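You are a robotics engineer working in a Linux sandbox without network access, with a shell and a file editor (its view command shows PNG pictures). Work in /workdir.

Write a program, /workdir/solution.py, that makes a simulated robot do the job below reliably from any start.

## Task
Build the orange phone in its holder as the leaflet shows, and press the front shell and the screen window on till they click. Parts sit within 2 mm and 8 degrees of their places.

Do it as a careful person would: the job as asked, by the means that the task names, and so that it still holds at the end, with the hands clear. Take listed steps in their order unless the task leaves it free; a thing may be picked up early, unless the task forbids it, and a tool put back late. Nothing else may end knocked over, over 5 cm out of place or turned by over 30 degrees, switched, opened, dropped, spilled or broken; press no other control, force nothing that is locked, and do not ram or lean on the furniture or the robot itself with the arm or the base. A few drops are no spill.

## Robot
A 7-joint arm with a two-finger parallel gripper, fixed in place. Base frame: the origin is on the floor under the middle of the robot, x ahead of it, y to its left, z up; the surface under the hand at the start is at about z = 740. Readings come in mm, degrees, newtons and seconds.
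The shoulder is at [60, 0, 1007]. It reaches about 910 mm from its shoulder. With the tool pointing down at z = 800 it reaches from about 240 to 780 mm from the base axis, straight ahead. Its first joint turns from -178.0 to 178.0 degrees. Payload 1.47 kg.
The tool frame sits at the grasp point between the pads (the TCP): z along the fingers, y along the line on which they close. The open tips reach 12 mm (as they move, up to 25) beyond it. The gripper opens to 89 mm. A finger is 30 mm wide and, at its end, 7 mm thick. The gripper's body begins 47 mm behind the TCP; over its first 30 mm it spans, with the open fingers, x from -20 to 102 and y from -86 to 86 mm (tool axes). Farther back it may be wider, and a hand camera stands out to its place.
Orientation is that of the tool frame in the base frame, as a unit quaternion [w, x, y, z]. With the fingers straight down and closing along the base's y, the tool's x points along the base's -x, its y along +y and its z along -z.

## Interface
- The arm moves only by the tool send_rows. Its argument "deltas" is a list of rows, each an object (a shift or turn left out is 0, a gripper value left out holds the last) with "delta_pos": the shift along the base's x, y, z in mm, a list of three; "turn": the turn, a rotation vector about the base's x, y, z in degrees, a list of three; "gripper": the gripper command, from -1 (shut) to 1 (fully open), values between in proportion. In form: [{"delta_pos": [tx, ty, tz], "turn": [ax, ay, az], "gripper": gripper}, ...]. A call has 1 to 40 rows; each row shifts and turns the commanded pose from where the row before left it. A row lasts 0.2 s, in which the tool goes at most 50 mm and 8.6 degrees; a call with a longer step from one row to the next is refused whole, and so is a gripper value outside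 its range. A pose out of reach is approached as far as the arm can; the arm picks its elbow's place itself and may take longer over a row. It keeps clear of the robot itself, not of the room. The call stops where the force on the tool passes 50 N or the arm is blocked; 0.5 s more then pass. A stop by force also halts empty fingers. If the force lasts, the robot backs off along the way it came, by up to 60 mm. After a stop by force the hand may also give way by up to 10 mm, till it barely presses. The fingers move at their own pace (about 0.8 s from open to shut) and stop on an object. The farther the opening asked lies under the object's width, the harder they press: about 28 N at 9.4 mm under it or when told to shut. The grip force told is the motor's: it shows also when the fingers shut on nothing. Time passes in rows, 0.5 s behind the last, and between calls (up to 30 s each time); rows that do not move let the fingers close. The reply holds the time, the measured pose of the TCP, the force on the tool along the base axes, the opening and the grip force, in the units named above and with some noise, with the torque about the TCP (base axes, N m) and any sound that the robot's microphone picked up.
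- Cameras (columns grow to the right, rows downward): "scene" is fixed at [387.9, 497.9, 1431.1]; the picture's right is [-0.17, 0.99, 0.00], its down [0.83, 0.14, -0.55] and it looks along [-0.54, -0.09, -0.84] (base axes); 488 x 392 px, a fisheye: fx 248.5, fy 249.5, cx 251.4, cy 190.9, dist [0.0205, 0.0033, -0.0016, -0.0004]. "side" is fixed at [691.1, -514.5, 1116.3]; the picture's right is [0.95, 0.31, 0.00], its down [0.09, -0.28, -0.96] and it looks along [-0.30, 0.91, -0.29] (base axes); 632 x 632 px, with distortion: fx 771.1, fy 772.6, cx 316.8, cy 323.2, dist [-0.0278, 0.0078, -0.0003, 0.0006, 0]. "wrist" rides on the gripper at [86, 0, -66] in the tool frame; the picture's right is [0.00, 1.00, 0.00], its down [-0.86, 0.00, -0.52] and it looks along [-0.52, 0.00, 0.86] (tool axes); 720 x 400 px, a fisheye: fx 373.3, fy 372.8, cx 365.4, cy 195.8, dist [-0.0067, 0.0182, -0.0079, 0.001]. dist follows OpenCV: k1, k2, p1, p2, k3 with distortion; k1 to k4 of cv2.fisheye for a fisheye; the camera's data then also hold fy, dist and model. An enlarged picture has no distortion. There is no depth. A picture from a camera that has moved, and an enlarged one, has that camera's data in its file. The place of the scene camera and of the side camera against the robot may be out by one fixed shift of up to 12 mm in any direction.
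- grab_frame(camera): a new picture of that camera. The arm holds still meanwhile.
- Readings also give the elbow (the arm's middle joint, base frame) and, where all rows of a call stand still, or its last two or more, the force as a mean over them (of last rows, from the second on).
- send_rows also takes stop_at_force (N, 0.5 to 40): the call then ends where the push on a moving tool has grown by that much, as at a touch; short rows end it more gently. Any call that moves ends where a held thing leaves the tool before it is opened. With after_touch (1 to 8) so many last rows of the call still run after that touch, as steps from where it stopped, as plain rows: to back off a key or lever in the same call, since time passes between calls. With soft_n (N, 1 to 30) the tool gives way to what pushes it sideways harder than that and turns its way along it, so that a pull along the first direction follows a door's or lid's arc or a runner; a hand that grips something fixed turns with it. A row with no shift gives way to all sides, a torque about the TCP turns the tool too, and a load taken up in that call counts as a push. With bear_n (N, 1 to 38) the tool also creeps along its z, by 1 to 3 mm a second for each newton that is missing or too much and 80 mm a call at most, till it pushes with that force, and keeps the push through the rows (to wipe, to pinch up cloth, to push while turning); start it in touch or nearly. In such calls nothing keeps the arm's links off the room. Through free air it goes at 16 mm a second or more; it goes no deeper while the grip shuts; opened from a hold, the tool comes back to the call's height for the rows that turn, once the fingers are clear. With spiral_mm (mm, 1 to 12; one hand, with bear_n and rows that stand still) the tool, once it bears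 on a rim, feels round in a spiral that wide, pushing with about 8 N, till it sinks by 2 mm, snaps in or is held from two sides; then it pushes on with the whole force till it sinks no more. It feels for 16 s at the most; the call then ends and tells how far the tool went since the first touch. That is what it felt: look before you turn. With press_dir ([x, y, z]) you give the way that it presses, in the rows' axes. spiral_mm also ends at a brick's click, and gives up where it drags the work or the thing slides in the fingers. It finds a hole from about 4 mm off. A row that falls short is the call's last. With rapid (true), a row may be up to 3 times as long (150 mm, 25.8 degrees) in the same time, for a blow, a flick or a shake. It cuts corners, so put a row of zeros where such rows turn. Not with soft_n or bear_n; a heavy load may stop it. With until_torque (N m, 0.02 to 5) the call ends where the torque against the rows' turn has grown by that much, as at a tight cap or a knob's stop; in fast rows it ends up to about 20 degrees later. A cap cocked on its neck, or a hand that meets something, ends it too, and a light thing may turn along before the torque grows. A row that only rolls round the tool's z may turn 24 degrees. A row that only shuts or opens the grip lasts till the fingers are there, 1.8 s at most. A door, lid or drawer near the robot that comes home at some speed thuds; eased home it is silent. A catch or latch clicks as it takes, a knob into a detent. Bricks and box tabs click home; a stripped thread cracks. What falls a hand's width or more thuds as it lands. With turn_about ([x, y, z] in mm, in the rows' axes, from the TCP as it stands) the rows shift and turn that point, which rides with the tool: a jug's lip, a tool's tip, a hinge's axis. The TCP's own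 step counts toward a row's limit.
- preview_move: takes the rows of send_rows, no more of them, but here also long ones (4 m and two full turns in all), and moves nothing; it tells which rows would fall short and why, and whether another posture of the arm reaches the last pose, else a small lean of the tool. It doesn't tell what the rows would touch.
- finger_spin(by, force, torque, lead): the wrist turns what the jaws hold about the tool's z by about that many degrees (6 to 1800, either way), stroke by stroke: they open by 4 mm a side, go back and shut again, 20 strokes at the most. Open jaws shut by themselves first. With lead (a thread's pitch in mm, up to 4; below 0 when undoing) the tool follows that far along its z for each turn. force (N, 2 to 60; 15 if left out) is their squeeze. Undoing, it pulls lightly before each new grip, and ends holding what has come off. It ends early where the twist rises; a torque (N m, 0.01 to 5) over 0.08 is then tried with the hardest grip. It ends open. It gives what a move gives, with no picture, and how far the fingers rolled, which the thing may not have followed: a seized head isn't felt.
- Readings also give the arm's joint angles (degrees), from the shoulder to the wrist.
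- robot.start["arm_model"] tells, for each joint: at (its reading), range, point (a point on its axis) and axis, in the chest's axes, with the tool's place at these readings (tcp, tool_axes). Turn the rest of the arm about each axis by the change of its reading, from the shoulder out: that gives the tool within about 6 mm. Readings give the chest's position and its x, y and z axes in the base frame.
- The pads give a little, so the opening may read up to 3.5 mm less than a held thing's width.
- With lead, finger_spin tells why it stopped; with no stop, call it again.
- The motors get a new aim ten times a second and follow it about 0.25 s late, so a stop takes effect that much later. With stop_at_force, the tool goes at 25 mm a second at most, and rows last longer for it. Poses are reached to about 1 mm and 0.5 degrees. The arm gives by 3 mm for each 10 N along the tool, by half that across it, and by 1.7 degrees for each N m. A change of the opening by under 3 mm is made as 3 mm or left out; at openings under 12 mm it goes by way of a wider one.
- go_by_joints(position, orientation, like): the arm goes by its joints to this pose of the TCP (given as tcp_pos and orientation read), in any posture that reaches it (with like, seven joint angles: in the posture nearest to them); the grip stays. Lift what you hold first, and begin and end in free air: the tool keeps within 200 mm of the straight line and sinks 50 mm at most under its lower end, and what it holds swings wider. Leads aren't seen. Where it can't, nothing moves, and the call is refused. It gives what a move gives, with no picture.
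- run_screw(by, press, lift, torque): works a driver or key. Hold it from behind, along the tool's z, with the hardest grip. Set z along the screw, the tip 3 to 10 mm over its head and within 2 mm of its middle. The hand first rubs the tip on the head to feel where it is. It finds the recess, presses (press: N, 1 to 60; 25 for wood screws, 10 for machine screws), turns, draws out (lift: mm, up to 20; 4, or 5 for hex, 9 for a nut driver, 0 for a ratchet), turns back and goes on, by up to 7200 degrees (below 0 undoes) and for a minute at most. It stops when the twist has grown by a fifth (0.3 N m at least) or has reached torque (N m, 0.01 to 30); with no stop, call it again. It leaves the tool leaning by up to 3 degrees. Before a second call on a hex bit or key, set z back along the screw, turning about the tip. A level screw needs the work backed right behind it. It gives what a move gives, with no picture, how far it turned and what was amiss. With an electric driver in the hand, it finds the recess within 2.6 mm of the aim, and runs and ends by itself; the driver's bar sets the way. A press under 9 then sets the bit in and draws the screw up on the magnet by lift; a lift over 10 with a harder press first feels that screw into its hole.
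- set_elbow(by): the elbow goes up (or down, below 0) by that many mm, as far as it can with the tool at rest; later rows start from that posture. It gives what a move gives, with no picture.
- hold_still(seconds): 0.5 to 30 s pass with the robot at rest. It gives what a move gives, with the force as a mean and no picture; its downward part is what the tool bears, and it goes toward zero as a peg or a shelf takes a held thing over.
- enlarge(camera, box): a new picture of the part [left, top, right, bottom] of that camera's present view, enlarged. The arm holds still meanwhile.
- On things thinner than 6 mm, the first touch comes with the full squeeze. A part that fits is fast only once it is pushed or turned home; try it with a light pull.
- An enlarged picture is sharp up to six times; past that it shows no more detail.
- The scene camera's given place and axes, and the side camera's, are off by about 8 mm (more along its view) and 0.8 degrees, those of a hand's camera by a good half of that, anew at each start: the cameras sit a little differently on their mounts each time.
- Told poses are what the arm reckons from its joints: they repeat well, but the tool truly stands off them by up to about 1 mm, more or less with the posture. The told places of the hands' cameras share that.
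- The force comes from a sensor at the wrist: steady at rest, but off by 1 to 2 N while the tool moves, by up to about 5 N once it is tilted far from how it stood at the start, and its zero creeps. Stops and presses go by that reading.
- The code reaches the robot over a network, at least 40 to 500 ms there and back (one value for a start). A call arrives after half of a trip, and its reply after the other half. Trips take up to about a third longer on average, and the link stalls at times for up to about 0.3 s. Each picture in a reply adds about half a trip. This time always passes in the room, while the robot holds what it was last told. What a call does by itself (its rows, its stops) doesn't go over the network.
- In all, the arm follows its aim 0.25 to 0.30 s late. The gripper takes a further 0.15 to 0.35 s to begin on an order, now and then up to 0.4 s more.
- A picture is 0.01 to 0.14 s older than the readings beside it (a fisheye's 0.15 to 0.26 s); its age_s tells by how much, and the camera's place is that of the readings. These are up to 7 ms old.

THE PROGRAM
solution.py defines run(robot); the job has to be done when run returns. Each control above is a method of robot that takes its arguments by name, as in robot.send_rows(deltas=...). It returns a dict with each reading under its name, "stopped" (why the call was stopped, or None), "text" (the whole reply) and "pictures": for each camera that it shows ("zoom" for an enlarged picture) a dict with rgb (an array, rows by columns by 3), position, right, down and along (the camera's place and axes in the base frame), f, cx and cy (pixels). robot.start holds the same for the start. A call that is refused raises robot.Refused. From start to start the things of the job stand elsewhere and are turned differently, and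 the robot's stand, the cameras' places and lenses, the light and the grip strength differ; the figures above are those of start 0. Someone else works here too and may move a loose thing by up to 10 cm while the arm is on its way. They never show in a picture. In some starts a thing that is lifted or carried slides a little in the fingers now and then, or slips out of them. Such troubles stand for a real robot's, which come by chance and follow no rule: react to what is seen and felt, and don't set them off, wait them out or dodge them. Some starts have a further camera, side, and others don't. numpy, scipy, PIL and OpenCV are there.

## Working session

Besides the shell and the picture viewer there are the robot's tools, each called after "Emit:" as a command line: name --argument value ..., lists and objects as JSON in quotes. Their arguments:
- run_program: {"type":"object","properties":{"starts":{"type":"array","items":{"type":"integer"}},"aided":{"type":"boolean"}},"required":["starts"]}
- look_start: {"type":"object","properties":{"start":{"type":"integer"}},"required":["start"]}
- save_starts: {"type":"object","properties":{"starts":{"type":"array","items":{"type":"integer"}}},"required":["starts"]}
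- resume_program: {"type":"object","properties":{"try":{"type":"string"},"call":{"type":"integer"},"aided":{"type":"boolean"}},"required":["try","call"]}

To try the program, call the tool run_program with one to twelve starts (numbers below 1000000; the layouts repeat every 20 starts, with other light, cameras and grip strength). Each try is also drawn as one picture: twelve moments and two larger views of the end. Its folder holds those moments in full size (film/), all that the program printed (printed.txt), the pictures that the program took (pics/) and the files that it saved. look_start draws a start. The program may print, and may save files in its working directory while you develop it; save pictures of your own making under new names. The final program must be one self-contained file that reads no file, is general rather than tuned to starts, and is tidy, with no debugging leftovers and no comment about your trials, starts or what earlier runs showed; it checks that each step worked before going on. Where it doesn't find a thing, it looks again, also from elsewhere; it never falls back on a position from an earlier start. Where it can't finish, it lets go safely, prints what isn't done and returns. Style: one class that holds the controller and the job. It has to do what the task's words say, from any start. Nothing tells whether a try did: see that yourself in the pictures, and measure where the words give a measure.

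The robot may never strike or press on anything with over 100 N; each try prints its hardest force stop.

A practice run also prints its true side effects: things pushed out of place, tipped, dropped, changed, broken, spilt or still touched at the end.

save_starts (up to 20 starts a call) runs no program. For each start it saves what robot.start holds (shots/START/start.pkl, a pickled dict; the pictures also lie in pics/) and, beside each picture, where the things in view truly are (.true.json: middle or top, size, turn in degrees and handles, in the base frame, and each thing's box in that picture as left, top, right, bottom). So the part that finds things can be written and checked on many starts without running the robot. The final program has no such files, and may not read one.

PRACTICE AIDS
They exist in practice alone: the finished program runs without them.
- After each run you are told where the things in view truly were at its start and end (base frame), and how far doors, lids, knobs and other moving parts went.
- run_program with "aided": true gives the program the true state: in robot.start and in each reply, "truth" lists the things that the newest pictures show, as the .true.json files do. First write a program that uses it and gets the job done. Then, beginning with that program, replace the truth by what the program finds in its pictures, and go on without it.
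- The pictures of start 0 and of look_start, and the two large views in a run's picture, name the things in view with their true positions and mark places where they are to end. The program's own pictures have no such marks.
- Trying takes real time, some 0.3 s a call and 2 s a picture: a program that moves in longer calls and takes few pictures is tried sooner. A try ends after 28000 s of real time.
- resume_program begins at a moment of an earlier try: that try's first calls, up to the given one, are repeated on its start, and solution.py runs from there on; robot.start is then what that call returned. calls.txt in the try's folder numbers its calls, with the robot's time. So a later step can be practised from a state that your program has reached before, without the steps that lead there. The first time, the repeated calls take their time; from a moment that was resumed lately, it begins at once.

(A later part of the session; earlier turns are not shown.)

```bash
cd /workdir/src; cat a_head.py; cat z_dev.py; cat mk.sh mkf.sh
```

```text
"""Builds the orange phone in its holder, part by part as the leaflet shows.

Lengths are in mm and angles in degrees. Poses are 4 x 4 matrices. Every part has its origin in the
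middle of its underside, with y toward the earpiece end of the phone and z up.
"""
import re
from functools import lru_cache
from itertools import islice, product

import cv2
import numpy as np
from scipy.ndimage import gaussian_filter1d, median_filter
from scipy.optimize import least_squares, linprog
from scipy.spatial.transform import Rotation

SHOULDER = (60, 0, 1007)
TABLE = 740.0
MAT_TOP, HOLDER_TOP, POST_TOP = TABLE + 6, TABLE + 10, TABLE + 13

MAT, WOOD, ORANGE, GREEN = (70, 110, 150), (110, 80, 55), (200, 105, 55), (60, 110, 70)
BLACK, KEY, GREY, SILVER, GOLD = (50, 50, 50), (85, 85, 85), (140, 140, 135), (205, 200, 190), (215, 175, 80)

# Cues: how the colour changes from just outside an outline to just inside it.
LIGHTER, DARKER = (.33, .33, .33), (-.33, -.33, -.33)
WARMER, COOLER, REDDER = (.5, 0, -.5), (-.5, 0, .5), (1, 0, 0)
LESS_BLUE, MORE_GREEN, GREENER, PALER, ANY = (0, 0, -1), (0, 1, 0), (-.6, .5, -.6), (.4, 0, .6), (0, 0, 0)


def face(x, y, width, length, height, colour, cue, foot=None, corner=.6, wheel=False):
    """A patch of a part as seen from above; a length of 0 makes it a disc, and a wheel is a disc on its rim.

    Its outline shows at `height`, and at `foot` on the side that faces the camera. Without a cue
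    the outline is not measured.
    """
    return dict(x=x, y=y, width=width, length=length, height=height, colour=colour, cue=cue,
                foot=height if foot is None else foot, corner=corner, wheel=wheel)


HOUSING_POCKETS = {
    'cell': (0, -14, 38, 56), 'motor': (16, 27, 8, 16), 'ringer': (-12, 28, 20, 0),
    'earphone connector': (-19, 47.5, 8, 13), 'camera': (2, 47, 10, 10),
    'left diode': (-11, 60, 9, 9), 'right diode': (11, 60, 9, 9),
    'mouthpiece': (11, -60.3, 8, 0), 'charging connector': (-7, -60.3, 13, 8), 'aerial': (0, -49, 44, 8)}
BOARD_POCKETS = {'earpiece': (0, 58.5, 15, 7), 'screen': (0, 24, 44, 56),
                 'number pad': (0, -43.5, 44, 37), 'call keys': (0, -14.5, 44, 16)}
HOLDER_STOPS = ([(x, y, 7.92, 19.9) for x in (-33.3, 33.3) for y in (-48, 48)]
                + [(0, y, 29.9, 7.92) for y in (-72.3, 72.3)])
CONTACTS = [face(x, y, 6.05, 0, 1.1, SILVER, LIGHTER) for x in (-14, 0, 14) for y in (-56.5, -47.85, -39.2, -30.55, -14.5)]
DIODE = [face(0, 0, 9, 9, 4.1, SILVER, ANY, corner=.9), face(0, 0, 6.5, 0, 4.6, GOLD, LESS_BLUE, 4.2)]

FACES = {
    'holder': [face(0, 0, 82, 160, 0, SILVER, None)]
    + [face(*stop, 3.3, BLACK, DARKER, 0, 1) for stop in HOLDER_STOPS],
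    'housing': [face(0, 0, 58, 136, 6, ORANGE, WARMER, 0, 6), face(0, 0, 54.4, 132.4, 4, GREY, COOLER, 6, 10)]
    + [face(x, y, w + .7, l and l + .7, 4, ORANGE, LESS_BLUE, corner=.8) for x, y, w, l in HOUSING_POCKETS.values()]
    + [face(x, y, 8, 9, 8.4, ORANGE, None) for x in (-22.5, 22.5) for y in (-62, 62)],
    'cell': [face(0, 0, 37.7, 55.7, 6, SILVER, REDDER, 0, .9), face(0, 19.7, 38, 16.6, 6, (55, 90, 165), None),
             face(0, 18.5, 27, 5.5, 6, (150, 165, 200), None), face(0, -17, 24, 8, 6, GREY, None)]
    + [face(0, y, 27, 3.6, 6, GREY, None) for y in (3.7, -2.4)]
    + [face(x, 26.3, 3, 3, 6, GOLD, WARMER, corner=.4) for x in (-12, -7, -2)],
    'motor': [face(0, 0, 8, 16, 5.5, (50, 95, 165), (-1, 0, .3), 0, .9), face(0, 0, 5, 7, 5.9, SILVER, REDDER, corner=.4)],
    'ringer': [face(0, 0, 20, 0, 3.6, BLACK, LESS_BLUE, 0), face(0, 0, 15.1, 0, 5.8, SILVER, LIGHTER)],
    'earphone connector': [face(0, 0, 8, 13, 5.5, (75, 145, 85), (0, .5, -.5), 0, .9),
                           face(0, 0, 2, 9, 5.9, GOLD, REDDER, corner=.4)],
    'camera': [face(0, 0, 10, 10, 5.5, BLACK, LESS_BLUE, 0, .9), face(0, 0, 7, 7, 5.9, GOLD, REDDER, corner=.4)],
    'left diode': DIODE,
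    'right diode': DIODE,
    'mouthpiece': [face(0, 0, 8, 0, 5.7, (175, 60, 55), WARMER, 0), face(0, 0, 4.5, 0, 5.9, GOLD, MORE_GREEN)],
    'charging connector': [face(0, 0, 12.7, 7.7, 5.5, SILVER, REDDER, 0, .9)]
    + [face(x, 0, 1.35, 3.1, 5.9, BLACK, DARKER, corner=.3) for x in (-3.15, 3.15)],
    'aerial': [face(0, 0, 44, 8, 5.5, (205, 160, 60), WARMER, 0, .9)]
    + [face(0, y, 36.2, 1.3, 5.9, ORANGE, (.3, -1, 0), corner=.3) for y in (-2, 2)],
    'board': [face(0, 0, 50, 127, 3, GREEN, GREENER, 0, 3)]
    + [face(x, y, w + .7, l + .7, 3, GREEN, ANY, corner=1.5) for x, y, w, l in BOARD_POCKETS.values()]
    + CONTACTS + [face(x, 60, 3.25, 0, 3, BLACK, ANY) for x in (-21.5, 21.5)],
    'contacts': [face(0, 0, 50, 127, 3, GREEN, None)] + CONTACTS,
    'earpiece': [face(0, 0, 15, 7, 3.6, GREY, REDDER, 0, .9), face(0, 0, 11, 3.6, 3.8, BLACK, DARKER, corner=.4)],
    'screen': [face(0, 0, 43.25, 55.3, 4, SILVER, REDDER), face(0, 0, 40.75, 51.6, 4, BLACK, DARKER)],
    'number pad': [face(0, 0, 44, 37, 2.1, GREY, REDDER, 0, 1.5), face(0, 0, 41.45, 34.4, 7.4, KEY, DARKER, 2.4, 2.5)]
    + [face(x, y, 2.5, 4, 7.4, SILVER, None) for x in (-14, 0, 14) for y in (-13, -4.3, 4.3, 13)]
    + [face(x, 0, .7, 34.6, 7.4, BLACK, DARKER, corner=.35) for x in (-7.05, 7.05)]
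    + [face(0, y, 41.6, .7, 7.4, BLACK, DARKER, corner=.35) for y in (-8.8, 0, 8.8)],
    'call keys': [face(0, 0, 44, 16, 2.1, GREY, REDDER, 0, 1.5), face(0, 0, 41.45, 13.4, 7.4, KEY, DARKER, 2.4, 2.5),
                  face(-2.1, 0, 4.3, 0, 7.4, SILVER, LIGHTER), face(-2.1, 0, 2.6, 0, 7.4, KEY, DARKER),
                  face(2.3, 0, 3.4, 4.2, 7.4, GREY, None), face(-14, 0, 9, 2.6, 7.4, (85, 140, 95), None),
                  face(14, 0, 9, 2.6, 7.4, (160, 90, 85), None)]
    + [face(x, 0, .7, 11, 7.4, BLACK, DARKER, corner=.35) for x in (-7.05, 7.05)],
    'shell': [face(0, 0, 57.8, 135.8, 9.9, BLACK, LESS_BLUE, 0, 7), face(0, 24, 53, 59.4, 11.05, ORANGE, WARMER, 9.9, 3),
              face(0, 24, 48, 56.8, 9.9, BLACK, COOLER, 11.05, 1.5)]
    + [face(0, y, w, l, 9.9, MAT, None) for y, w, l in ((-43.5, 42.8, 35.85), (-14.5, 42.8, 14.9), (24, 39.85, 49.85))]
    + [face(0, y, 12, .7, 9.9, SILVER, LIGHTER, corner=.3) for y in (58, 59.6, 61.2)],
    'window': [face(0, 0, 46.8, 55.9, 1, (115, 128, 145), PALER, 0)],
}


def size_of(faces):
    height = 6 if faces is DIODE else round(max(f['height'] for f in faces))
    return faces[0]['width'], faces[0]['length'] or faces[0]['width'], height


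def tumbled(name):
    """The looks of a stray part on any ground: top up and, if it is small, on its back, a side or an end.

    A plain face has its longer side along x.
    """
    body, *marks = FACES[name]
    looks = {(name, 'top'): [body if body['cue'] is PALER else {**body, 'cue': ANY}, *marks]}
    long, short = sorted(size_of(FACES[name])[:2], reverse=True)
    thick = max(f['height'] for f in FACES[name]) - .2
    if short < 30:
        sides = {'back': (long, short * bool(body['length']), thick), 'side': (long, thick, short)}
        if short < long < 20:
            sides['end'] = short, thick, long
        looks.update({(name, side): [face(0, 0, *size, body['colour'], ANY, 0, .9)] for side, size in sides.items()})
    return looks


LOOKS = {name: tumbled(name) for name in FACES}
LOOKS['ringer']['ringer', 'side'] = [face(0, 0, 20, 5.8, 20, BLACK, None), face(0, .8, 20, 4.2, 10, BLACK, ANY, wheel=True),
                                     face(0, -2, 12.5, 1.4, 16, SILVER, REDDER, corner=.5)]
FACES.update({look: faces for looks in LOOKS.values() for look, faces in looks.items()})
SIZES = {name: size_of(faces) for name, faces in FACES.items()}

# Solid blocks (x, y, width, length, bottom, top) of the things that aren't simply a box.
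BLOCKS = {
    'holder': [(0, 0, 82, 160, -10, 0)] + [(*stop, 0, 3.3) for stop in HOLDER_STOPS],
    'housing': [(0, 0, 58, 136, 0, 4)]
    + [block for s in (-1, 1) for block in (
        (28.1 * s, 0, 1.8, 136, 0, 6), (0, 67.1 * s, 58, 1.8, 0, 6), (22.5 * s, 62, 8, 9, 0, 8.4),
        (22.5 * s, -62, 8, 9, 0, 8.4), (21.5 * s, 60, 2.4, 2.4, 0, 13), (26 * s, -60, 1.6, 6, 0, 12))],
    'number pad': [(0, 0, 44, 37, 0, 2.4), (0, 0, 41.45, 34.4, 0, 7.4)],
    'call keys': [(0, 0, 44, 16, 0, 2.4), (0, 0, 41.45, 13.4, 0, 7.4)],
    'shell': [(0, y, 58, length, 0, 9.9) for y, length in ((-64.7, 6.6), (-23.8, 3.6), (-4, 6.1), (58.45, 19.1))]
    + [block for s in (-1, 1) for block in ((25.2 * s, 0, 7.6, 136, 0, 9.9), (20.7 * s, 24, 1.6, 50, 0, 9.9),
                                            (25.25 * s, 24, 2.5, 59.4, 0, 11.05), (0, 24 + 29.05 * s, 53, 1.3, 0, 11.05))],
}

# The leaflet's steps: what each part goes on, where it sits there, and the height of the edge it has to pass.
STEPS = {
    'housing': ('holder', (0, 0, 0), 3.3),
    **{name: ('housing', (*HOUSING_POCKETS[name][:2], 2), 4) for name in HOUSING_POCKETS},
    'board': ('housing', (0, 0, 8.4), 13),
    **{name: ('board', (*BOARD_POCKETS[name][:2], 1.1), 3) for name in BOARD_POCKETS},
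    'shell': ('housing', (0, 0, 6), 13),
    'window': ('shell', (0, 24, 9.9), 13.05),
}

# How to hold a part: the hand's yaws against it and its leans in order of choice, the height of the fingertips on
# the part, and the top and width of what they pinch. A leaning hand holds by the fingers' lower corners, which
# keeps the fingers off the neighbours.
ACROSS, ALONG, STEEP, SHALLOW = (0, 180), (-90, 90), (25, 30, 35, 20), (10, 15, 20, 25, 30)
GRIPS = {
    'housing': (ACROSS, SHALLOW, 1.5, 6, 58),
    'cell': (ACROSS, (15, 20, 25, 30, 35), 3.4, 6, 38),
    'motor': (ACROSS, STEEP, 3.4, 5.7, 8),
    'ringer': ((-38,), (*STEEP, 39), 1.4, 3.6, 20),
    'earphone connector': (ACROSS, (30, 35, 25), 3.3, 5.7, 8),
    'camera': (ACROSS, STEEP, 2.4, 5.7, 10),
    'left diode': (ALONG, (30, 25, 35), 1.9, 4.2, 9),
    'right diode': (ALONG, (30, 25, 35), 1.9, 4.2, 9),
    'mouthpiece': (ALONG, STEEP, 2.4, 5.7, 8),
    'charging connector': (ALONG, STEEP, 3.3, 5.7, 8),
    'aerial': (ACROSS, STEEP, 3.3, 5.7, 44),
    'board': (ACROSS, SHALLOW, -1.5, 3, 50),
    'earpiece': (ACROSS, STEEP, 1.4, 3.7, 15),
    'screen': (ACROSS, SHALLOW, 1.5, 4, 44),
    'number pad': (ACROSS, (15, 20, 25, 10), 3.6, 7.4, 41.6),
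    'call keys': (ACROSS, (20, 25, 15), 3.6, 7.4, 41.6),
    'shell': (ACROSS, SHALLOW, 3, 9.9, 58),
    'window': (ACROSS, (0,), -2, 1, 46.8),
}

# These go in inner edge first, as the outer finger has to stay above the housing's rim.
TIPPED = {'left diode': 6.5, 'right diode': 6.5, 'mouthpiece': -6.5}

# Beside these, the fingertips have to be above the housing's rim before they open.
WIDE = ('cell', 'aerial')

# A part that is to be rolled onto its next face is taken at this lean.
ROLL_LEAN = 58

# How far the fingertips have to get below the top of a stray part for a sure grip.
FIRM_BITE = 2.3
CHART_GRAIN = .7

# How far the parts that carry others can shift and turn in their seats.
PLAY = {'housing': (.45, .4), 'board': (1.1, .8), 'shell': (.6, .4)}

# In the housing, the board's contacts are the only marks on it that can't be taken for other edges.
MARKS = {'board': 'contacts'}

# Where a fingertip feels whether a part is down, if not in the middle of its top.
FEEL_AT = {'housing': (0, 0, 2), 'board': (0, 4, 1.1), 'number pad': (0, 0, 7.4), 'call keys': (0, 0, 7.4),
           'shell': (0, 9.3, 11.05)}
CLICKING = ('shell', 'window')
UNPROPPED = ('housing', 'shell')
COVERED = {'board': 'housing', 'shell': 'board'}
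FELT_FLAT = ('screen', 'number pad', 'call keys', *CLICKING)
TURNS = (0, 180, 30, -30, 60, 90, -60, -90, 120, -120, 150, -150)
ATTEMPTS = 6

# How far each joint is to stay from the ends of its range. The first and the fourth keep the arm off its own base.
JOINT_MARGINS = np.array([19, 5, 5, 12, 5, 5, 8])

# Places in the holder's frame from above which the mats on its two sides are in view.
LOOKOUTS = [(-165, -110), (-165, 20), (165, 20), (165, -110)]
SPARE_LOOKOUTS = [(240, -40), (90, -40), (-90, -40), (-240, -40)]

# The leaflet stands behind the holder and leans back, and other people's things stand beyond the left mat.
# These corners of the hand have to stay clear of them.
LEAFLET_FOOT, LEAFLET_SLOPE, MATS_END, MATS_FRONT, CLUTTER_HEIGHT = 135, .36, -290, -150, 55
HAND = [(x, s * y, z) for x, y, z in ((102, 30, -47), (102, 30, -77), (20, 86, -47), (-58, 35, -84), (-55, 55, -230))
        for s in (-1, 1)]


def pose(shift=(0, 0, 0), turn=(0, 0, 0)):
    matrix = np.eye(4)
    matrix[:3, :3] = Rotation.from_rotvec(turn, degrees=True).as_matrix()
    matrix[:3, 3] = shift
    return matrix


def shifted(matrix, shift):
    return pose(shift) @ matrix


def raised(matrix, height):
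    return shifted(matrix, (0, 0, max(0, height - matrix[2, 3])))


def apply(matrix, points):
    return np.asarray(points, float) @ matrix[:3, :3].T + matrix[:3, 3]


def inverse(matrix):
    return np.linalg.inv(matrix)


def turn_of(matrix):
    return Rotation.from_matrix(matrix[:3, :3]).as_rotvec(degrees=True)


def yaw_of(matrix):
    return np.degrees(np.arctan2(matrix[1, 0], matrix[0, 0]))


def bearing_of(matrix):
    return np.degrees(np.arctan2(matrix[1, 3], matrix[0, 3] - SHOULDER[0]))


def distance(one, other):
    """How far apart two poses are, seen from above."""
    return np.linalg.norm(one[:2, 3] - other[:2, 3])


def attitude(yaw, lean):
    """Fingers down and leaning toward the camera's side, which at a yaw of 0 is +y."""
    down = np.eye(4)
    down[:3, :3] = [[0, 1, 0], [1, 0, 0], [0, 0, -1]]
    return pose(turn=(0, 0, yaw)) @ pose(turn=(lean, 0, 0)) @ down


def lookout(bearing):
    """A tool pose high above the table, with the camera looking down."""
    return pose(SHOULDER, (0, 0, bearing - 90)) @ pose((0, 420, 95)) @ attitude(0, 30)


def tip_at(point, yaw, lean, opening):
    """The tool pose that puts the lowest place midway between the fingertips on a point."""
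    tool = attitude(yaw, lean)
    return shifted(tool, np.asarray(point) - apply(tool, (-15 * np.sign(lean), 0, finger_reach(opening))))


def finger_reach(opening):
    """How far the fingertips stand beyond the TCP; they swing on links of 55 mm."""
    return np.sqrt(55 ** 2 - ((opening - 18) / 2) ** 2) - 29.95


def is_small(name):
    return min(SIZES[name][:2]) < 30


def is_round(name):
    return not FACES[name][0]['length']


def any_turn(name):
    return [0] if is_round(name) else range(-180, 180, 10 if max(SIZES[name]) < 25 else 6)


def blocks_of(name):
    width, length, height = SIZES[name]
    return BLOCKS.get(name, [(0, 0, width, length, 0, height)])


def underside(name, where):
    """Points spread over the underside of a part."""
    across, along = np.array(SIZES[name][:2]) / 2 - (1 if is_small(name) else 2.5)
    return apply(where, [(x, y, 0) for x in np.linspace(-across, across, int(across) + 3)
                         for y in np.linspace(-along, along, int(along) + 3) if not is_round(name) or np.hypot(x, y) <= across])


def finger_blocks(opening):
    tip = finger_reach(opening)
    return [block for s in (-1, 1) for block in ((0, s * (opening / 2 + 3.5), 30, 7, tip - 22, tip),
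                                                 (0, s * (opening / 2 + 14), 34, 28, -47, tip - 22))]
< truncated lines 307-588 >
...).min(1)
        weight = change[blob] * np.exp(-(unlike / .16) ** 2)
        point = np.average(grid[blob], 0, weight + 1e-3)
        if blob.sum() < 5 * area and weight.sum() > area / 100 and not hidden(point[None], eye, after['fingers'], 3)[0]:
            found.append((weight.sum() / max(area, blob.sum()), point))
    return [point for score, point in sorted(found, key=lambda item: -item[0]) if score > .04]


def stands_out(view, look, where):
    """The share of a look's outer outline that has the part's one colour inside and another outside."""
    outline = outline_of(look)
    outline = outline[outline[:, 9] == 0]
    inside, outside = (np.log(sample(view['image'], project(view, apply(where, np.c_[
        outline[:, :2] + side * outline[:, 2:4], outline[:, 4]]))[None])[0] * view['balance'] + 25) for side in (-.7, 1.2))
    colour = np.median(inside, axis=0)
    off = colour - np.log(np.add(FACES[look][0]['colour'], 25))
    likeness = np.clip(2.5 - abs(off.mean()) / .35 - np.linalg.norm(off - off.mean()) / .25, 0, 1)
    return likeness * np.mean(np.linalg.norm(outside - colour, axis=1) > .06 + 1.5 * np.linalg.norm(inside - colour, axis=1))


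def askew(view, look, guess):
    """Poses round a guess at which a part's outlines match a picture: level ones near by, then any."""
    view, outline, eye = prepared(view, look), outline_of(look), view['camera'][:3, 3]
    outline = outline[::1 + len(outline) // 130]
    points, normals = outline[:, [0, 1, 4]], outline[:, 2:5] * (1, 1, 0)
    grain = max(SIZES[look]) ** .6 / 10
    soft = cv2.GaussianBlur(view['image'], (0, 0), .6 * grain * view['focal'][0] / np.linalg.norm(guess[:3, 3] - eye))
    shifts = np.array([(x, y, 0) for x in range(-15, 16) for y in range(-15, 16)]) * 1.2 * grain
    offsets = (project(view, guess[:3, 3] + shifts) - project(view, guess[:3, 3]))[:, None]
    steepest, matches, plain = np.degrees(np.arctan2(25, SIZES[look][1::-1])), [], []
    for share, way in [(0, 0)] + [(share, np.radians(way)) for share in (.3, .65, 1) for way in range(0, 360, 45)]:
        tilt = share * steepest * (np.cos(way), np.sin(way))
        for yaw in range(-40, 41, 4):
            where = guess @ pose(turn=(0, 0, yaw)) @ pose(turn=(*tilt, 0))
            inside, outside = (sample(soft, project(view, apply(where, points + side * normals)) + offsets)
                               for side in (-grain, grain))
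            score = np.tanh(contrast(inside - outside, outline[:, 6:9]) / 15).mean(1)
            matches.append((score.max(), shifted(where, shifts[score.argmax()])))
            if not share:
                score -= np.hypot(*shifts.T[:2]) / grain / 60
                plain.append((score.max(), shifted(where, shifts[score.argmax()])))
    return [where for found, count in ((plain, 2), (matches, 6))
            for _, where in sorted(found, key=lambda match: -match[0])[:count]]


def fit_askew(view, look, guess, solids):
    """Fits a long part that may lie turned, and tilted against something."""
    def refined(where):
        for _ in range(3):
            where, found = fit(view, look, where, freedom(look, 5, 5, 5, 8), solids, 2.5, (-2, 0, 2))
        return where, found

    best = max(map(refined, askew(view, look, guess)), key=lambda item: item[1])
    for rise, pitch, roll in [*np.diag([6, 6, 8]), *np.diag([-6, -6, -8]), (6, 6, 0), (6, -6, 0), (-6, 6, 0), (-6, -6, 0)]:
        if .35 < best[1] < .85:
            best = max(best, refined(shifted(best[0], (0, 0, rise)) @ pose(turn=(pitch, roll, 0))), key=lambda item: item[1])
    return best


def recognise(view, name, guess, solids, span):
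    """Tries all the looks of a stray part near a guessed pose. Returns the best as (score, look, pose)."""
    if not is_small(name):
        where, found = fit_askew(view, (name, 'top'), guess, solids)
        return found, (name, 'top'), where
    fits = []
    for look in LOOKS[name]:
        width, length, _ = SIZES[look]
        widest = 180 if look == ('ringer', 'side') else 45 if width == length else 90
        yaws = [0] if is_round(look) else np.arange(-widest, widest, min(7.5, 120 / max(width, length)))
        where, found = fit(view, look, guess, freedom(look, 5, 1, 90), solids, span, yaws)
        if look[1] == 'top' and width >= 20 and found < .8:
            tilted, found_tilted = fit_askew(view, look, guess, solids)
            if found_tilted > max(.6, found + .1):
                where, found = tilted, found_tilted
        marked = (look[1] == 'top') * np.clip(4 * found - 1.5, 0, 1)
        fits.append(((found + stands_out(view, look, where)) / 2 + .3 * marked, look, where))
    score, look, where = max(fits, key=lambda item: item[0])
    if look == ('call keys', 'top'):
        # Only the red and the green lettering tell the two ends apart.
        lettering = [[(side * x, y, 7.4) for x in np.linspace(10, 18, 25) for y in (-1, 0, 1)] for side in (-1, 1)]
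        left, right = sample(view['image'], project(view, apply(where, lettering))).mean(1) @ (1, -1, 0)
        where = where @ pose(turn=(0, 0, 180 * (left > right)))
    return score, look, where


import pickle,os,sys,time,re
np.set_printoptions(precision=2,suppress=True,linewidth=200)
_fit=fit; _n=[0]; _B=[None]; _Q=[0]
def V(a): return '['+' '.join('%.2f'%x for x in a)+']'
def HP(M): R=inverse(_B[0].holder)@M; return V(R[:3,3])+V(turn_of(R))
def fit(view,name,guess,slack,solids=(),span=0.,yaws=(0,)):
    M,f=_fit(view,name,guess,slack,solids,span,yaws)
    if _Q[0]: return M,f
    _n[0]+=1; D=inverse(guess)@M; H=_B[0].holder; R=M if H is None else inverse(H)@M
    print('   fit#%d %s f=%.2f d=%s %s at %s %s'%(_n[0],name if isinstance(name,str) else '/'.join(name),f,V(D[:3,3]),V(turn_of(D)),V(R[:3,3]),V(turn_of(R))))
    if 'id' not in view:
        view['id']=_n[0]; cv2.imwrite('img%04d.jpg'%_n[0],view['image'].astype(np.uint8)[:,:,::-1],[1,97])
    pickle.dump(dict(view={k:v for k,v in view.items() if k!='image'},name=name,guess=guess,slack=slack,solids=solids,span=span,yaws=yaws,M=M,f=f),open('fit%04d.pkl'%_n[0],'wb'))
    return M,f
_arr=arrivals
def arrivals(before,after,name,known):
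    r=_arr(before,after,name,known); b=_B[0]; print('   arrivals#%d'%b.robot.n,[V(apply(inverse(b.holder),p)[:2]) for p in r[:5]])
    pickle.dump([before,after],open('survey_%d.pkl'%b.robot.n,'wb')); return r
_rec=recognise
def recognise(*a):
    r=_rec(*a); print('   recognise %.2f %s %s'%(r[0],r[1][1],HP(r[2]))); return r
NM={'phone cell':'cell','vibrator motor':'motor','rear camera':'camera','torch diode':'left diode','aerial strip':'aerial','mouthpiece capsule':'mouthpiece','main board':'board','phone screen':'screen','call key strip':'call keys','rear housing':'housing'}
class Spy:
    def __init__(s,r): s.r=r; s.Refused=r.Refused; s.start=r.start; s.n=0
    def __getattr__(s,k):
        def f(**kw):
            try: r=getattr(s.r,k)(**kw)
            except s.r.Refused as e: print('   REFUSED',k,e); raise
            s.n+=1
            if r.get('truth') is not None and _B[0].cur:
                b=_B[0]; T=r['truth']; T=T['things'] if isinstance(T,dict) else T
                T=sorted(T,key=lambda t:np.linalg.norm(np.subtract(t['centre'],b.reply['tcp_pos'])))
                for t in T:
                    if NM.get(t['name'],t['name'])==b.cur.replace('right diode','left diode') and k=='enlarge':
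                        print('   TRUE',V(apply(inverse(b.holder),t['centre'])),'yaw %.0f'%((t['yaw']-yaw_of(b.holder)+180)%360-180),'tilt',t.get('tilt'),t['foot_top_z']); break
            if 'tcp_pos' in r and k!='enlarge':
                known={'stopped','text','clock','tcp_pos','orientation','contact_force','torque','opening','grip_force','joint angles','elbow','pictures','chest position','chest axes','truth','stops so far'}
                ex={a:str(b)[:90] for a,b in r.items() if a not in known and not a.startswith(('mean','joints allow','stopped in row'))}
                st=re.sub(r'stopped in row (\d+): the force on the tool changed by as much.*',r'T\1',r['stopped'] or '')[:330]
                print('      %d %s t=%.1f p=%s F=%s o=%s %s %s %s'%(s.n,k[:4],r['clock'],r['tcp_pos'],r['contact_force'],r['opening'],np.round(r['joint angles']).astype(int).tolist() if k!='send_rows' or len(kw['deltas'])>9 and 'stop_at_force' not in kw else '',st,ex or ''))
            return r
        return f
def toss(b,name):
    g=b.rng; a=apply(inverse(b.holder),(b.tool()@b.held)[:3,3]); t=g.uniform(0,1); t=1 if g.uniform()<.15 else t
    if name=='board' and GAP: t=g.uniform(.62,.9)
    p=a*(1-t)+apply(inverse(b.holder),b.seat(name)[:3,3])*t+(*g.uniform(-1,1,2)*(25 if is_small(name) else 12),0); p[1]=np.clip(p[1],-140,85 if is_small(name) else 45); p[2]=0
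    groove=GROOVE and len(b.tosses)%2==1
    if groove: p=np.array([g.uniform(-60,230),g.uniform(123,130),0])
    for i in range(30):
        lean=g.choice([-30,-20,0,25,55]) if is_small(name) else np.degrees(np.arcsin(abs(b.held[0,2])))+g.uniform(-8,8)
        T=attitude(yaw_of(b.holder)+g.uniform(-15,15),lean:=g.uniform(35,55)) if groove else attitude(yaw_of(b.aim)-90+g.uniform(-1,1)*(50 if is_small(name) else 12),lean); T=shifted(T,apply(b.holder,p)-(T@b.held)[:3,3]); T[2,3]+=b.clear_height()-750+max(4,30*np.sin(np.radians(-lean)))
        if b.reaches(T): break
    print('TOSS',name,V(p),lean); del b.loose[name]
    b.move((shifted(b.aim,(0,0,15)),8),*b.route(shifted(b.aim,(0,0,15)),T,12),settle=2); b.move(opening=b.width+8); b.summary.append('groove' if groove else 'toss'); return False
def wrap(b,k):
    o=getattr(b,k)
    def f(*a,**kw):
        if k=='rub' and b.held is None: print('   RUB',V(a[0]))
        if k in('assemble','pick','inspect','insert','check','recover'): print('%s %s'%(k.upper(),a[0]))
        if k=='release': print('RELEASE',b.cur)
        if k=='rescue': print('RESCUE',a[0],HP(a[1]),a[2]); b.n_res+=1
        if k=='examine': print('EXAMINE',HP(a[1]),a[2])
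        if k=='review' and a[0] in COVERED: print('REVIEW')
        if k=='assemble':
            if b.cur!=a[0]: b.n_ins=b.n_pick=b.n_res=0; b.t0=time.time()
            b.cur=a[0]
        if k in('assemble','check','recover'): save(b)
        if k=='candidates': _Q[0]=1
        if k=='pick': b.n_pick+=1
        if k=='insert' and a[0] in b.tosses: b.tosses.remove(a[0]); return toss(b,a[0])
        r=o(*a,**kw)
        if k=='free_grips' and a[2]<1: r=list(islice(r,5))
        _Q[0]=0
        if k=='rub' and b.held is not None: D=inverse(b.seat(b.cur))@b.tool()@b.held; print('   touch Wiggle part-seat %s %s'%(V(D[:3,3]),V(turn_of(D))))
        if k=='touch':
            extra='tip %.2f'%(b.fingertip_height()-b.holder[2,3])
            if b.held is not None:
                D=inverse(b.seat(b.cur))@b.tool()@b.held; extra='part-seat %s %s'%(V(D[:3,3]),V(turn_of(D))); b.n_ins+=1
            elif b.cur: extra+=' proud %.2f'%(b.fingertip_height()-apply(b.seat(b.cur),FEEL_AT.get(b.cur,(0,0,SIZES[b.cur][2])))[2]-b.felt_bias*(b.cur in FELT_FLAT))
            print('   touch',r,extra)
        elif k=='candidates': print('   cand',a[0],[('%.2f'%s,V((inverse(b.holder)@w)[:2,3]),round(yaw_of(inverse(b.holder)@w))) for s,w in r[:3]])
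        elif k=='inspect': print('   inspect',None if r is None else HP(r[0]))
        elif k=='examine': print('   examine',None if r is None else (r[1][1],HP(r[2])))
        elif k=='drag': print('   drag',r,HP(b.loose[a[0][0]])); b.summary+=['drag']*r
        elif k=='free_grips' and a[2]<1: print('   grips',[(round(yaw_of(g)-90),round(np.degrees(np.arccos(-g[2,2]))),round(_),'%.1f'%apply(g,(-15,0,finger_reach(w)))[2]) for g,w,_ in r[:6]])
        elif k=='pick':
            x=''
            if b.held is not None: x='low %.2f lean %.0f dz 0'%(apply(inverse(b.held),[(x,0,finger_reach(b.reply['opening'])) for x in(-15,15)])[:,2].min(),np.degrees(np.arcsin(b.held[0,2]))*1)
            print('   pick',r,x)
        elif k=='assemble':
            ok=a[0] in b.fitted
            print('=> %s %s off %s picks %d touches %d t=%.0f real %.0f'%(a[0],ok,V(b.fitted[a[0]][:2,3]) if ok else '',b.n_pick,b.n_ins,b.reply['clock'],time.time()-b.t0))
            if ok or not r: b.summary.append('%s%s:%d/%d%s'%('' if r else 'FAIL ',a[0][:7],b.n_pick,b.n_ins,'R%d'%b.n_res if b.n_res else ''))
        elif k=='calibrate': X=inverse(b.mount)@b.hand_eye; print('CAL',r,X[:3,3],turn_of(X),b.holder[:3,3])
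        elif k=='take_stock': pickle.dump(b.overviews,open('survey_0.pkl','wb')); print('STOCK',len(b.homes),len(b.overviews))
        elif k in('insert','find_holder','check','press','recover'): print('  ',k,r)
        if k=='swing' and not r: print('   NOSWING',b.reply['joint angles']); b.summary.append('noswing')
        if k=='insert' and not r: b.summary.append('LOST')
        if k=='assemble' and not r and GOON and a[0] not in('housing','board','shell'): b.fitted[a[0]]=np.eye(4); return True
        return r
    setattr(b,k,f)
GOON=True; TOSS=None; GAP=False; GROOVE=False
def save(b):
    d={k:v for k,v in b.__dict__.items() if k!='robot' and not callable(v) and k not in('overviews','reply','lens','before')}
    d['reply']={k:v for k,v in b.reply.items() if k!='pictures'}
    pickle.dump(d,open('state_%d.pkl'%b.robot.n,'wb')); print('   state',b.robot.n)
def run(robot):
    spy=Spy(robot)
    b=_B[0]=PhoneBuilder(spy); b.cur=None; b.summary=[]; b.rng=np.random.default_rng(int(robot.start['pictures']['wrist']['rgb'].sum()))
    b.tosses=list(TOSS(b.rng)) if TOSS else []
    for k in('assemble','pick','inspect','press','insert','release','check','touch','calibrate','find_holder','candidates','rub','recover','examine','rescue','review','free_grips','take_stock','drag','swing'): wrap(b,k)
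    so=sys.stdout; sys.stdout=open('log.txt','w',buffering=1)
    try: b.build()
    except Exception:
        import traceback; traceback.print_exc(file=sys.stdout); b.summary.append('CRASH '+traceback.format_exc()[-300:])
    finally:
        sys.stdout=so; print(' '.join(s for s in b.summary if not s.endswith((':1/1',':1/2'))),'| fitted',len(b.fitted))
def only(b):
    need=set(b.tosses)|{'housing'}|set(EXTRA)
    if need&{'earpiece','screen','number pad','call keys','shell','window'}: need.add('board')
    if 'window' in need: need.add('shell')
    for name in STEPS:
        for i in range(5):
            if name in need and name not in b.fitted and not b.assemble(name): return
EXTRA=[]
def short(): PhoneBuilder.finish=only
SMALL=[n for n in HOUSING_POCKETS if n!='cell']
BIG=['cell','board','screen','number pad','call keys','earpiece','shell','window','housing']
#!/bin/bash
cd /workdir/src; { cat a_head.py b_core.py c_job.py z_dev.py; echo "$1"; } > ../solution.py; python -m py_compile ../solution.py
#!/bin/bash
cd /workdir/src; { cat a_head.py b_core.py c_job.py; printf '\n\ndef run(robot):\n    PhoneBuilder(robot).build()\n'; } > ../solution.py; python -m py_compile ../solution.py; wc ../solution.py
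```

```bash
cd /workdir/src; sed -n 1,360p c_job.py
```

```text
    def candidates(self, name, views, turns):
        """Poses at which these overview pictures seem to show the part top up, as (score, pose), best first."""
        yaw, height = yaw_of(self.holder), MAT_TOP if name in UNPROPPED else POST_TOP
        spots = [(likeness - abs((yaw_of(guess) - yaw + 180) % 360 - 180) / 2000, guess, view)
                 for view in views for likeness, guess in spot(view, name, yaw + np.array(turns), height)
                 if self.may_be(name, guess)]
        scored = []
        for likeness, guess, view in sorted(spots, key=lambda item: -item[0])[:24]:
            where, found = fit(view, name, guess, freedom(name, 3, 0, 4), span=1.5, yaws=(-3, 0, 3))
            scored.append((likeness + found / 2, where))
        scored.sort(key=lambda item: -item[0])
        return [(score, where) for i, (score, where) in enumerate(scored)
                if all(distance(where, better) > 8 for _, better in scored[:i])]

    def may_be(self, name, where):
        """Whether the part can lie here: in front of the leaflet, and not where its twin is."""
        twins = [self.place(other) if other in self.fitted else self.loose.get(other)
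                 for other in STEPS if other != name and FACES[other] is FACES[name]]
        return ((inverse(self.holder) @ where)[1, 3] < LEAFLET_FOOT + 7
                and all(twin is None or distance(where, twin) > 5 for twin in twins))

    def take_stock(self):
        """Finds the parts on the mats, with a second round of pictures if need be. Returns whether the work can begin."""
        for places in (LOOKOUTS, SPARE_LOOKOUTS):
            self.overviews += self.survey(places)
            for name in [name for name in STEPS if name not in self.homes]:
                turns = (-5, 0, 5) if places is LOOKOUTS and name not in UNPROPPED else any_turn(name)
                for score, where in self.candidates(name, self.overviews, [0] if is_round(name) else turns)[:1]:
                    if score > .8:
                        self.homes[name] = self.loose[name] = where
            if len(self.homes) == len(STEPS):
                break
        for name in filter(is_round, self.homes):
            self.homes[name] = self.loose[name] = self.squared(self.homes[name])
        return 'housing' in self.homes

    def squared(self, where):
        """A round part doesn't show how it is turned; this turns its pose the way that its neighbours lie."""
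        near = sorted((home for name, home in self.homes.items() if not is_round(name)), key=lambda home: distance(home, where))
        turns = [yaw_of(inverse(where) @ home) for home in near[:7]]
        return where @ pose(turn=(0, 0, np.median(turns or [0])))

    def inspect(self, name):
        """Measures a part from two places, if it lies as expected. Returns its pose and the last picture, or None."""
        if name not in self.loose:
            return None
        where, eyes, points, top = self.loose[name], [], [], (0, 0, FACES[name][0]['height'])
        for aside, span in ((50, 8), (0, 4)):
            where = self.presented(name, where)
            grip = self.grip(name, where)
            if grip is None:
                return None
            beside = sorted((where @ grip @ pose((0, side, 0)) for side in {aside, -aside}),
                            key=lambda tool: distance(tool, self.holder))
            tools = [shifted(tool, (0, 0, lift)) for tool in beside for lift in (20, 35, 50)]
            if not any(self.travel(tool, opening=89) for tool in tools if self.reaches(tool)):
                return None
            view = self.photo(self.corners(name, where), 14)
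            if is_small(name):
                where, found = fit(view, name, where, freedom(name, 5, 0, 5), view['fingers'], span, (-8, -4, 0, 4, 8))
            else:
                where, found = fit_loosely(view, name, where, view['fingers'], span, (-8, -4, 0, 4, 8))
            if found < .4:
                return None
            eyes.append(view['camera'][:3, 3])
            points.append(apply(where, top))
        off = crossing(eyes, points) - points[-1]
        return (shifted(where, off / 2), view) if -5 < where[2, 3] + off[2] - self.loose[name][2, 3] < 4 else None

    def place(self, name):
        """Where the holder or a fitted part is."""
        return self.holder if name == 'holder' else self.seat(name) @ self.fitted[name]

    def seat(self, name):
        base, place, _ = STEPS[name]
        return self.place(base) @ pose(place)

    def built(self, without):
        """The holder and what is in it, as solids."""
        return [(self.place(name), blocks_of(name)) for name in ['holder', *self.fitted] if name != without]

    def solids(self, view, without):
        """What may hide a thing in the holder from the camera."""
        return view['fingers'] + self.built(without)

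    def see_base(self, name, where):
        """Measures the holder and what the part goes on, with the part at `where`. Returns the picture, or None."""
        view = self.photo(self.corners(name, self.seat(name)), 70)
        base, part = STEPS[name][0], [(where, blocks_of(name))]
        holder, found = fit(view, 'holder', self.holder, freedom('holder', 2, 1, 1), self.solids(view, 'holder') + part, 2.5)
        if found < .5:
            return None
        self.holder = holder
        if name not in PLAY:
            seen, found = fit(view, MARKS.get(base, base), self.place(base), freedom(base, 1, 0, .5),
                              self.solids(view, base) + part, 1)
            if found > (.7 if base in MARKS else .5):
                self.note(base, seen)
        return view

    def note(self, name, where):
        """Records where a fitted part sits, within the play that it has."""
        offset, (shift, turn) = inverse(self.seat(name)) @ where, PLAY.get(name, (2, 8))
        self.fitted[name] = pose((*offset[:2, 3].clip(-shift, shift), 0), (0, 0, yaw_of(offset).clip(-turn, turn)))
        self.loose.pop(name, None)

    def see_held(self, name):
        """Measures how the part sits in the fingers."""
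        view = self.photo(self.corners(name, self.tool() @ self.held))
        slack = freedom(name, 3, 0, 0 if is_small(name) else 3)
        where, found = fit(view, name, view['tool'] @ self.held, slack, view['fingers'], 4)
        if not is_small(name):
            slid, found_slid = fit(view, name, where, freedom(name, 5, 5, 5, 8), view['fingers'], 2)
            change = inverse(where) @ slid
            if found_slid > found + .12 and (abs(change[2, 3]) > 2.5 or abs(turn_of(change)).max() > 3):
                where, found = slid, found_slid
        held = inverse(view['tool']) @ where
        if found > .3 and abs(held[1, 3]) < 1.5:
            self.held = held

    # Fitting a part

    def grip(self, name, where):
        """The tool's pose against the part, such that the arm reaches both the part and its seat."""
        yaws, leans, low, top, width = GRIPS[name]
        for yaw in yaws:
            for lean in leans:
                # The middle of the patch that the pads press on should lie at the middle of the part.
                slope = np.tan(np.radians(lean))
                back = .7 if is_round(name) else (top - low) * (1 / slope - slope) / 3 if lean else 0
                grip = tip_at(apply(pose(turn=(0, 0, yaw)), (0, -back, low)), yaw, lean, width)
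                if all(self.reaches(place @ grip, width + 10) for place in (where, shifted(where, (0, 0, 20)), self.seat(name))):
                    return grip
        return None

    def presented(self, name, where):
        """A round part can be taken from any side; this turns its pose till the arm reaches it."""
        poses = (where @ pose(turn=(0, 0, turn)) for turn in TURNS if is_round(name))
        return next((turned for turned in poses if self.grip(name, turned) is not None), where)

    def holds(self):
        return self.held is not None and -2.5 < self.reply['opening'] - self.width < 1.5

    def clear_height(self):
        """A height at which a part passes over everything on the mats and in the holder."""
        tops = [self.place(name)[2, 3] + max(block[5] for block in blocks_of(name)) for name in self.fitted]
        return max([POST_TOP + 9, *tops]) + 5

    def lift(self, height):
        self.move((shifted(self.aim, (0, 0, 3)), 1.5), (shifted(self.aim, (0, 0, max(5, height))), 6), settle=4)

    def pick(self, name, where, view):
        """Feels for the ground beside the part, which tells its height, then takes it. Returns whether it holds it."""
        grip, (_, _, low, _, width) = self.grip(name, where), GRIPS[name]
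        if grip is None:
            return False
        # If a finger comes down on a neighbour, it may still get past it closer to the part.
        for opening in (max(width + 10, 18), max(width + 3.5, 13)):
            self.move((shifted(where @ grip, (0, 0, 16)), 8), opening=opening, settle=3)
            self.move((shifted(where @ grip, (0, 0, 9 + 3 * (name in UNPROPPED))), 4))
            touched, ground = self.touch(low + 22, fast=8), self.fingertip_height()
            gap = where[2, 3] - ground
            if gap > -2.5:
                break
        if touched and where[2, 2] > .999 and -2.5 < gap < 10:
            lower = gap - (POST_TOP - MAT_TOP) * (gap > 3.5)
            where, _ = fit(view, name, shifted(where, (0, 0, -lower)), freedom(name, 3, 0, 3), view['fingers'], 2)
        goal = where @ grip
        blocked = ground + .3 - where[2, 3] - low
        if touched and blocked > 1.5 + 2 * (low < 0):
            return False
        self.land(shifted(goal, (0, 0, max(0, blocked) * touched)))
        self.move(opening=max(0, width - 10))
        # The closing fingers centre the part and square it up.
        off = inverse(self.tool()) @ goal
        self.held, self.width = pose(off[:3, 3] * (1, 0, 1), turn_of(off) * (0, 1, 0)) @ inverse(grip), width
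        if self.holds():
            self.lift(self.clear_height() - where[2, 3])
        return self.holds()

    def insert(self, name):
        """Carries the part to its seat and sets it down till it goes in. Returns whether it got there."""
        _, place, entry = STEPS[name]
        depth, tip = entry - place[2], TIPPED.get(name, 0)
        dip = SIZES[name][1] / 2 * np.sin(np.radians(abs(tip)))
        down = depth - .8 if depth < 3.2 else 2.5 if name in CLICKING else 1.2

        def above(height, offset=(0, 0)):
            return self.seat(name) @ pose((*offset, height + dip), (tip, 0, 0)) @ inverse(self.held)

        def miss():
            return (inverse(self.seat(name)) @ self.tool() @ self.held)[:3, 3] - (0, 0, dip)

        del self.loose[name]
        self.see_held(name)
        over = above(self.clear_height() - self.seat(name)[2, 3])
        if not self.holds() or not self.carry(over) or not self.holds():
            return False
        self.see_held(name)
        self.see_base(name, self.tool() @ self.held)
        self.move((above(depth + 4), 4), settle=1)
        levels = []
        for attempt in range(12):
            offset = .12 * max(0, attempt - 2) ** .8 * np.array([np.cos(2.4 * attempt), np.sin(2.4 * attempt)])
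            for again in range(5):
                self.move((above(depth + 3, offset), 3), (above(depth + 1.5, offset), .5), settle=1)
                if not self.holds():
                    return False
                if abs(miss()[:2] - offset).max() < .3 + .05 * again:
                    break
            self.touch(1.5 + (1.5 if is_small(name) or name == 'cell' else depth + 1.5))
            if (not is_small(name) or name == 'call keys') and name != 'window' and miss()[2] > down - .5:
                self.rub(np.zeros(3), 1.8)
            levels.append(miss()[2])
            sunk, aside = depth - levels[-1], abs(miss()[:2]).max()
            if name == 'window':
                done = aside < .25 + .02 * attempt
            elif name in PLAY:
                done = levels[-1] < down and aside < .55 + .1 * attempt or attempt > 2 and aside < .3
            else:
                done = (sunk > .8 or sunk > .25 and aside < .45 or max(levels) - levels[-1] > 1.2 and aside < .6
                        or attempt > (4 if is_small(name) else 1) and aside < .25)
            if done or attempt == 11:
                break
            self.move((shifted(self.aim, (0, 0, max(3, sunk + 2))), 1.5), settle=3)
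            if not self.holds():
                break
            self.see_held(name)
            self.see_base(name, self.tool() @ self.held)
        for _ in range(4 * (name in WIDE)):
            sunk = self.place('housing')[2, 3] + 6.3 - self.fingertip_height()
            if sunk < 0:
                break
            self.move((shifted(self.aim, (0, 0, self.tool()[2, 3] - self.aim[2, 3] + sunk + .3)), .7), settle=2)
        return True

    def set_down(self):
        """Lowers what the hand holds till two touches agree that it rests on something."""
        for _ in range(4):
            height = self.fingertip_height() - TABLE
            self.touch(height + 6, fast=max(0, height - 22))
            if self.fingertip_height() - TABLE > height - 1.5:
                break

    def release(self, room=4):
        """Opens the fingers a little if they hold something, and rises."""
        if self.holds():
            sprung = self.tool()[2, 3] - self.aim[2, 3]
            if sprung > .8:
                self.move((shifted(self.aim, (0, 0, sprung - .4)), 1))
        if self.held is not None and self.reply['opening'] > 1:
            self.move(opening=max(self.reply['opening'] + 1.5 + room, 13))
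        self.held = None
        self.move((shifted(self.aim, (0, 0, 4)), 2), (shifted(self.aim, (0, 0, 18)), 7))

    def press(self):
        """Pushes down harder and harder, giving way sideways, till just past the click or to a limit of force."""
        zero = self.force() * (1, 1, 0)
        for _ in range(18):
            push, last = self.force() - zero, self.clicked
            spare = (30 if last else 42) - np.linalg.norm(self.force())
            step = (*np.clip(.3 * push[:2], -1.5, 1.5), -min(2.5, spare / 4))
            if spare < 2 or not self.move((shifted(self.aim, step), .6)) or last:
                break

    def feel(self, tip, point):
        """Comes down on a point from just above it. Returns how far above it the fingertips met something."""
        self.move((tip, 3), settle=1)
        return self.fingertip_height() - point[2] if self.touch(self.fingertip_height() - point[2] + 4) else -np.inf

    def rub(self, toward, push=1.):
        """With a fingertip on a part, drags it by a shift and then round in a small circle, so that it drops in."""
        start = shifted(self.aim, (0, 0, -push))
        angles = np.linspace(0, 3 * np.pi, 13)
        ring = [toward + .8 * np.array([np.cos(angle), np.sin(angle), 0]) for angle in angles]
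        self.move(*[(shifted(start, shift), .7) for shift in (0 * toward, toward, *ring, toward)])

    def see_seated(self, view, name):
        """Fits a part at its seat. Returns its pose and the share of its outline that was found."""
        return fit(view, MARKS.get(name, name), self.seat(name), freedom(name, 3, 0, 5), self.solids(view, name), 3, (-4, 0, 4))

    def check(self, name):
        """Looks at the part in its seat and feels whether it is down; rubs it in or presses it home as needed."""
        point, flat = FEEL_AT.get(name, (0, 0, SIZES[name][2])), name in FELT_FLAT
        looks = [tip_at(point, 0, lean, -2) for lean in (30, 25, 20, 10, 0)]
        look = next((tip for tip in looks if self.reaches(self.seat(name) @ tip)), looks[-1])
        tip = looks[-1] if flat else look
        for attempt in range(6 if name in CLICKING else 4):
            self.travel(shifted(self.seat(name) @ look, (0, 0, 14)), opening=89)
            view = self.see_base(name, self.seat(name))
            if view is None:
                return False
            if is_small(name):
                view = self.photo(self.corners(name, self.seat(name)), 14)
            where, found = self.see_seated(view, name)
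            if found < .4:
                if name not in CLICKING:
                    return False
                where = self.seat(name)
            self.loose[name], aside = where, abs(inverse(self.seat(name)) @ where)[:2, 3].max()
            self.move((shifted(self.seat(name) @ tip, (0, 0, 12)), 4), opening=0, settle=5)
            over = shifted(self.seat(name) @ tip, (0, 0, 7 if name in ('board', 'shell') else 4))
            top = apply(self.seat(name), point) + (0, 0, self.felt_bias * flat)
            proud = self.feel(over, top)
            there = proud > -1.6
            if name in CLICKING and there and proud < 2.4 and not self.clicked:
                self.press()
                proud = self.feel(over, top)
            if name in CLICKING:
                sits = there and (self.clicked and proud < 1.8 or attempt > 2 and proud < .5 and aside < 1)
            else:
                sits = there and proud < (.85 if flat else .75) and aside < 1.3
            if sits:
                self.note(name, where)
                if name in CLICKING and not self.clicked:
                    print(f'The {name} is down, but no click was heard.')
                # The parts that are felt with the fingers upright serve as each other's gauge.
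                self.felt_bias += proud * (flat and name not in CLICKING)
            elif there:
                self.rub(self.seat(name)[:3, 3] - where[:3, 3])
            self.move((shifted(self.tool(), (0, 0, 16)), 4))
            if sits or not there:
                return sits
        return False

    # Getting a stray part back

    def note_way(self, start, end):
        """Takes a picture of the stretch that a part is about to be carried over, to find it by if it falls."""
        self.before = self.survey([apply(inverse(self.holder), (start[:3, 3] + end[:3, 3]) / 2)[:2]])

    def relief(self, name, points):
        """The height of whatever, apart from the part itself, stands under these points."""
        heights = np.full(len(points), TABLE)
        levels = [np.c_[points[:, :2], np.full(len(points), level)] for level in (TABLE, MAT_TOP)]
        for view in self.overviews + self.before:
            pixels = project(view, levels)
            heights[(in_picture(view, pixels, 0) & is_mat(sample(view['image'], pixels))).all(0)] = MAT_TOP
        solids = self.built(name) + [(where, blocks_of(other)) for other, where in self.loose.items() if other != name]
        for other, home in self.homes.items():
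            width, length, _ = SIZES[other]
            solids.append((home, [(0, 0, width + 8, length + 8, 0, MAT_TOP - home[2, 3]), (0, 0, .8 * width, .8 * length, 0, 0)]))
        for where, blocks in solids:
            local = apply(inverse(where), points)[:, :2]
            for x, y, width, length, _, top in blocks:
                under = (abs(local - (x, y)) < (width / 2 + .3, length / 2 + .3)).all(1)
                heights[under] = np.maximum(heights[under], where[2, 3] + top)
        return heights

    def resting(self, name, where, eye):
        """Slides a pose along the line of sight from an eye to where the part would rest on what is there."""
        top = apply(where, (0, 0, SIZES[name][2]))
        for height in np.arange(HOLDER_TOP + 22, TABLE - 1, -1):
            point = ground_point(eye, top - eye, height + SIZES[name][2])
            if height <= self.relief(name, point[None])[0]:
                break
        return shifted(where, point - top)

    def examine(self, name, guess, span):
```

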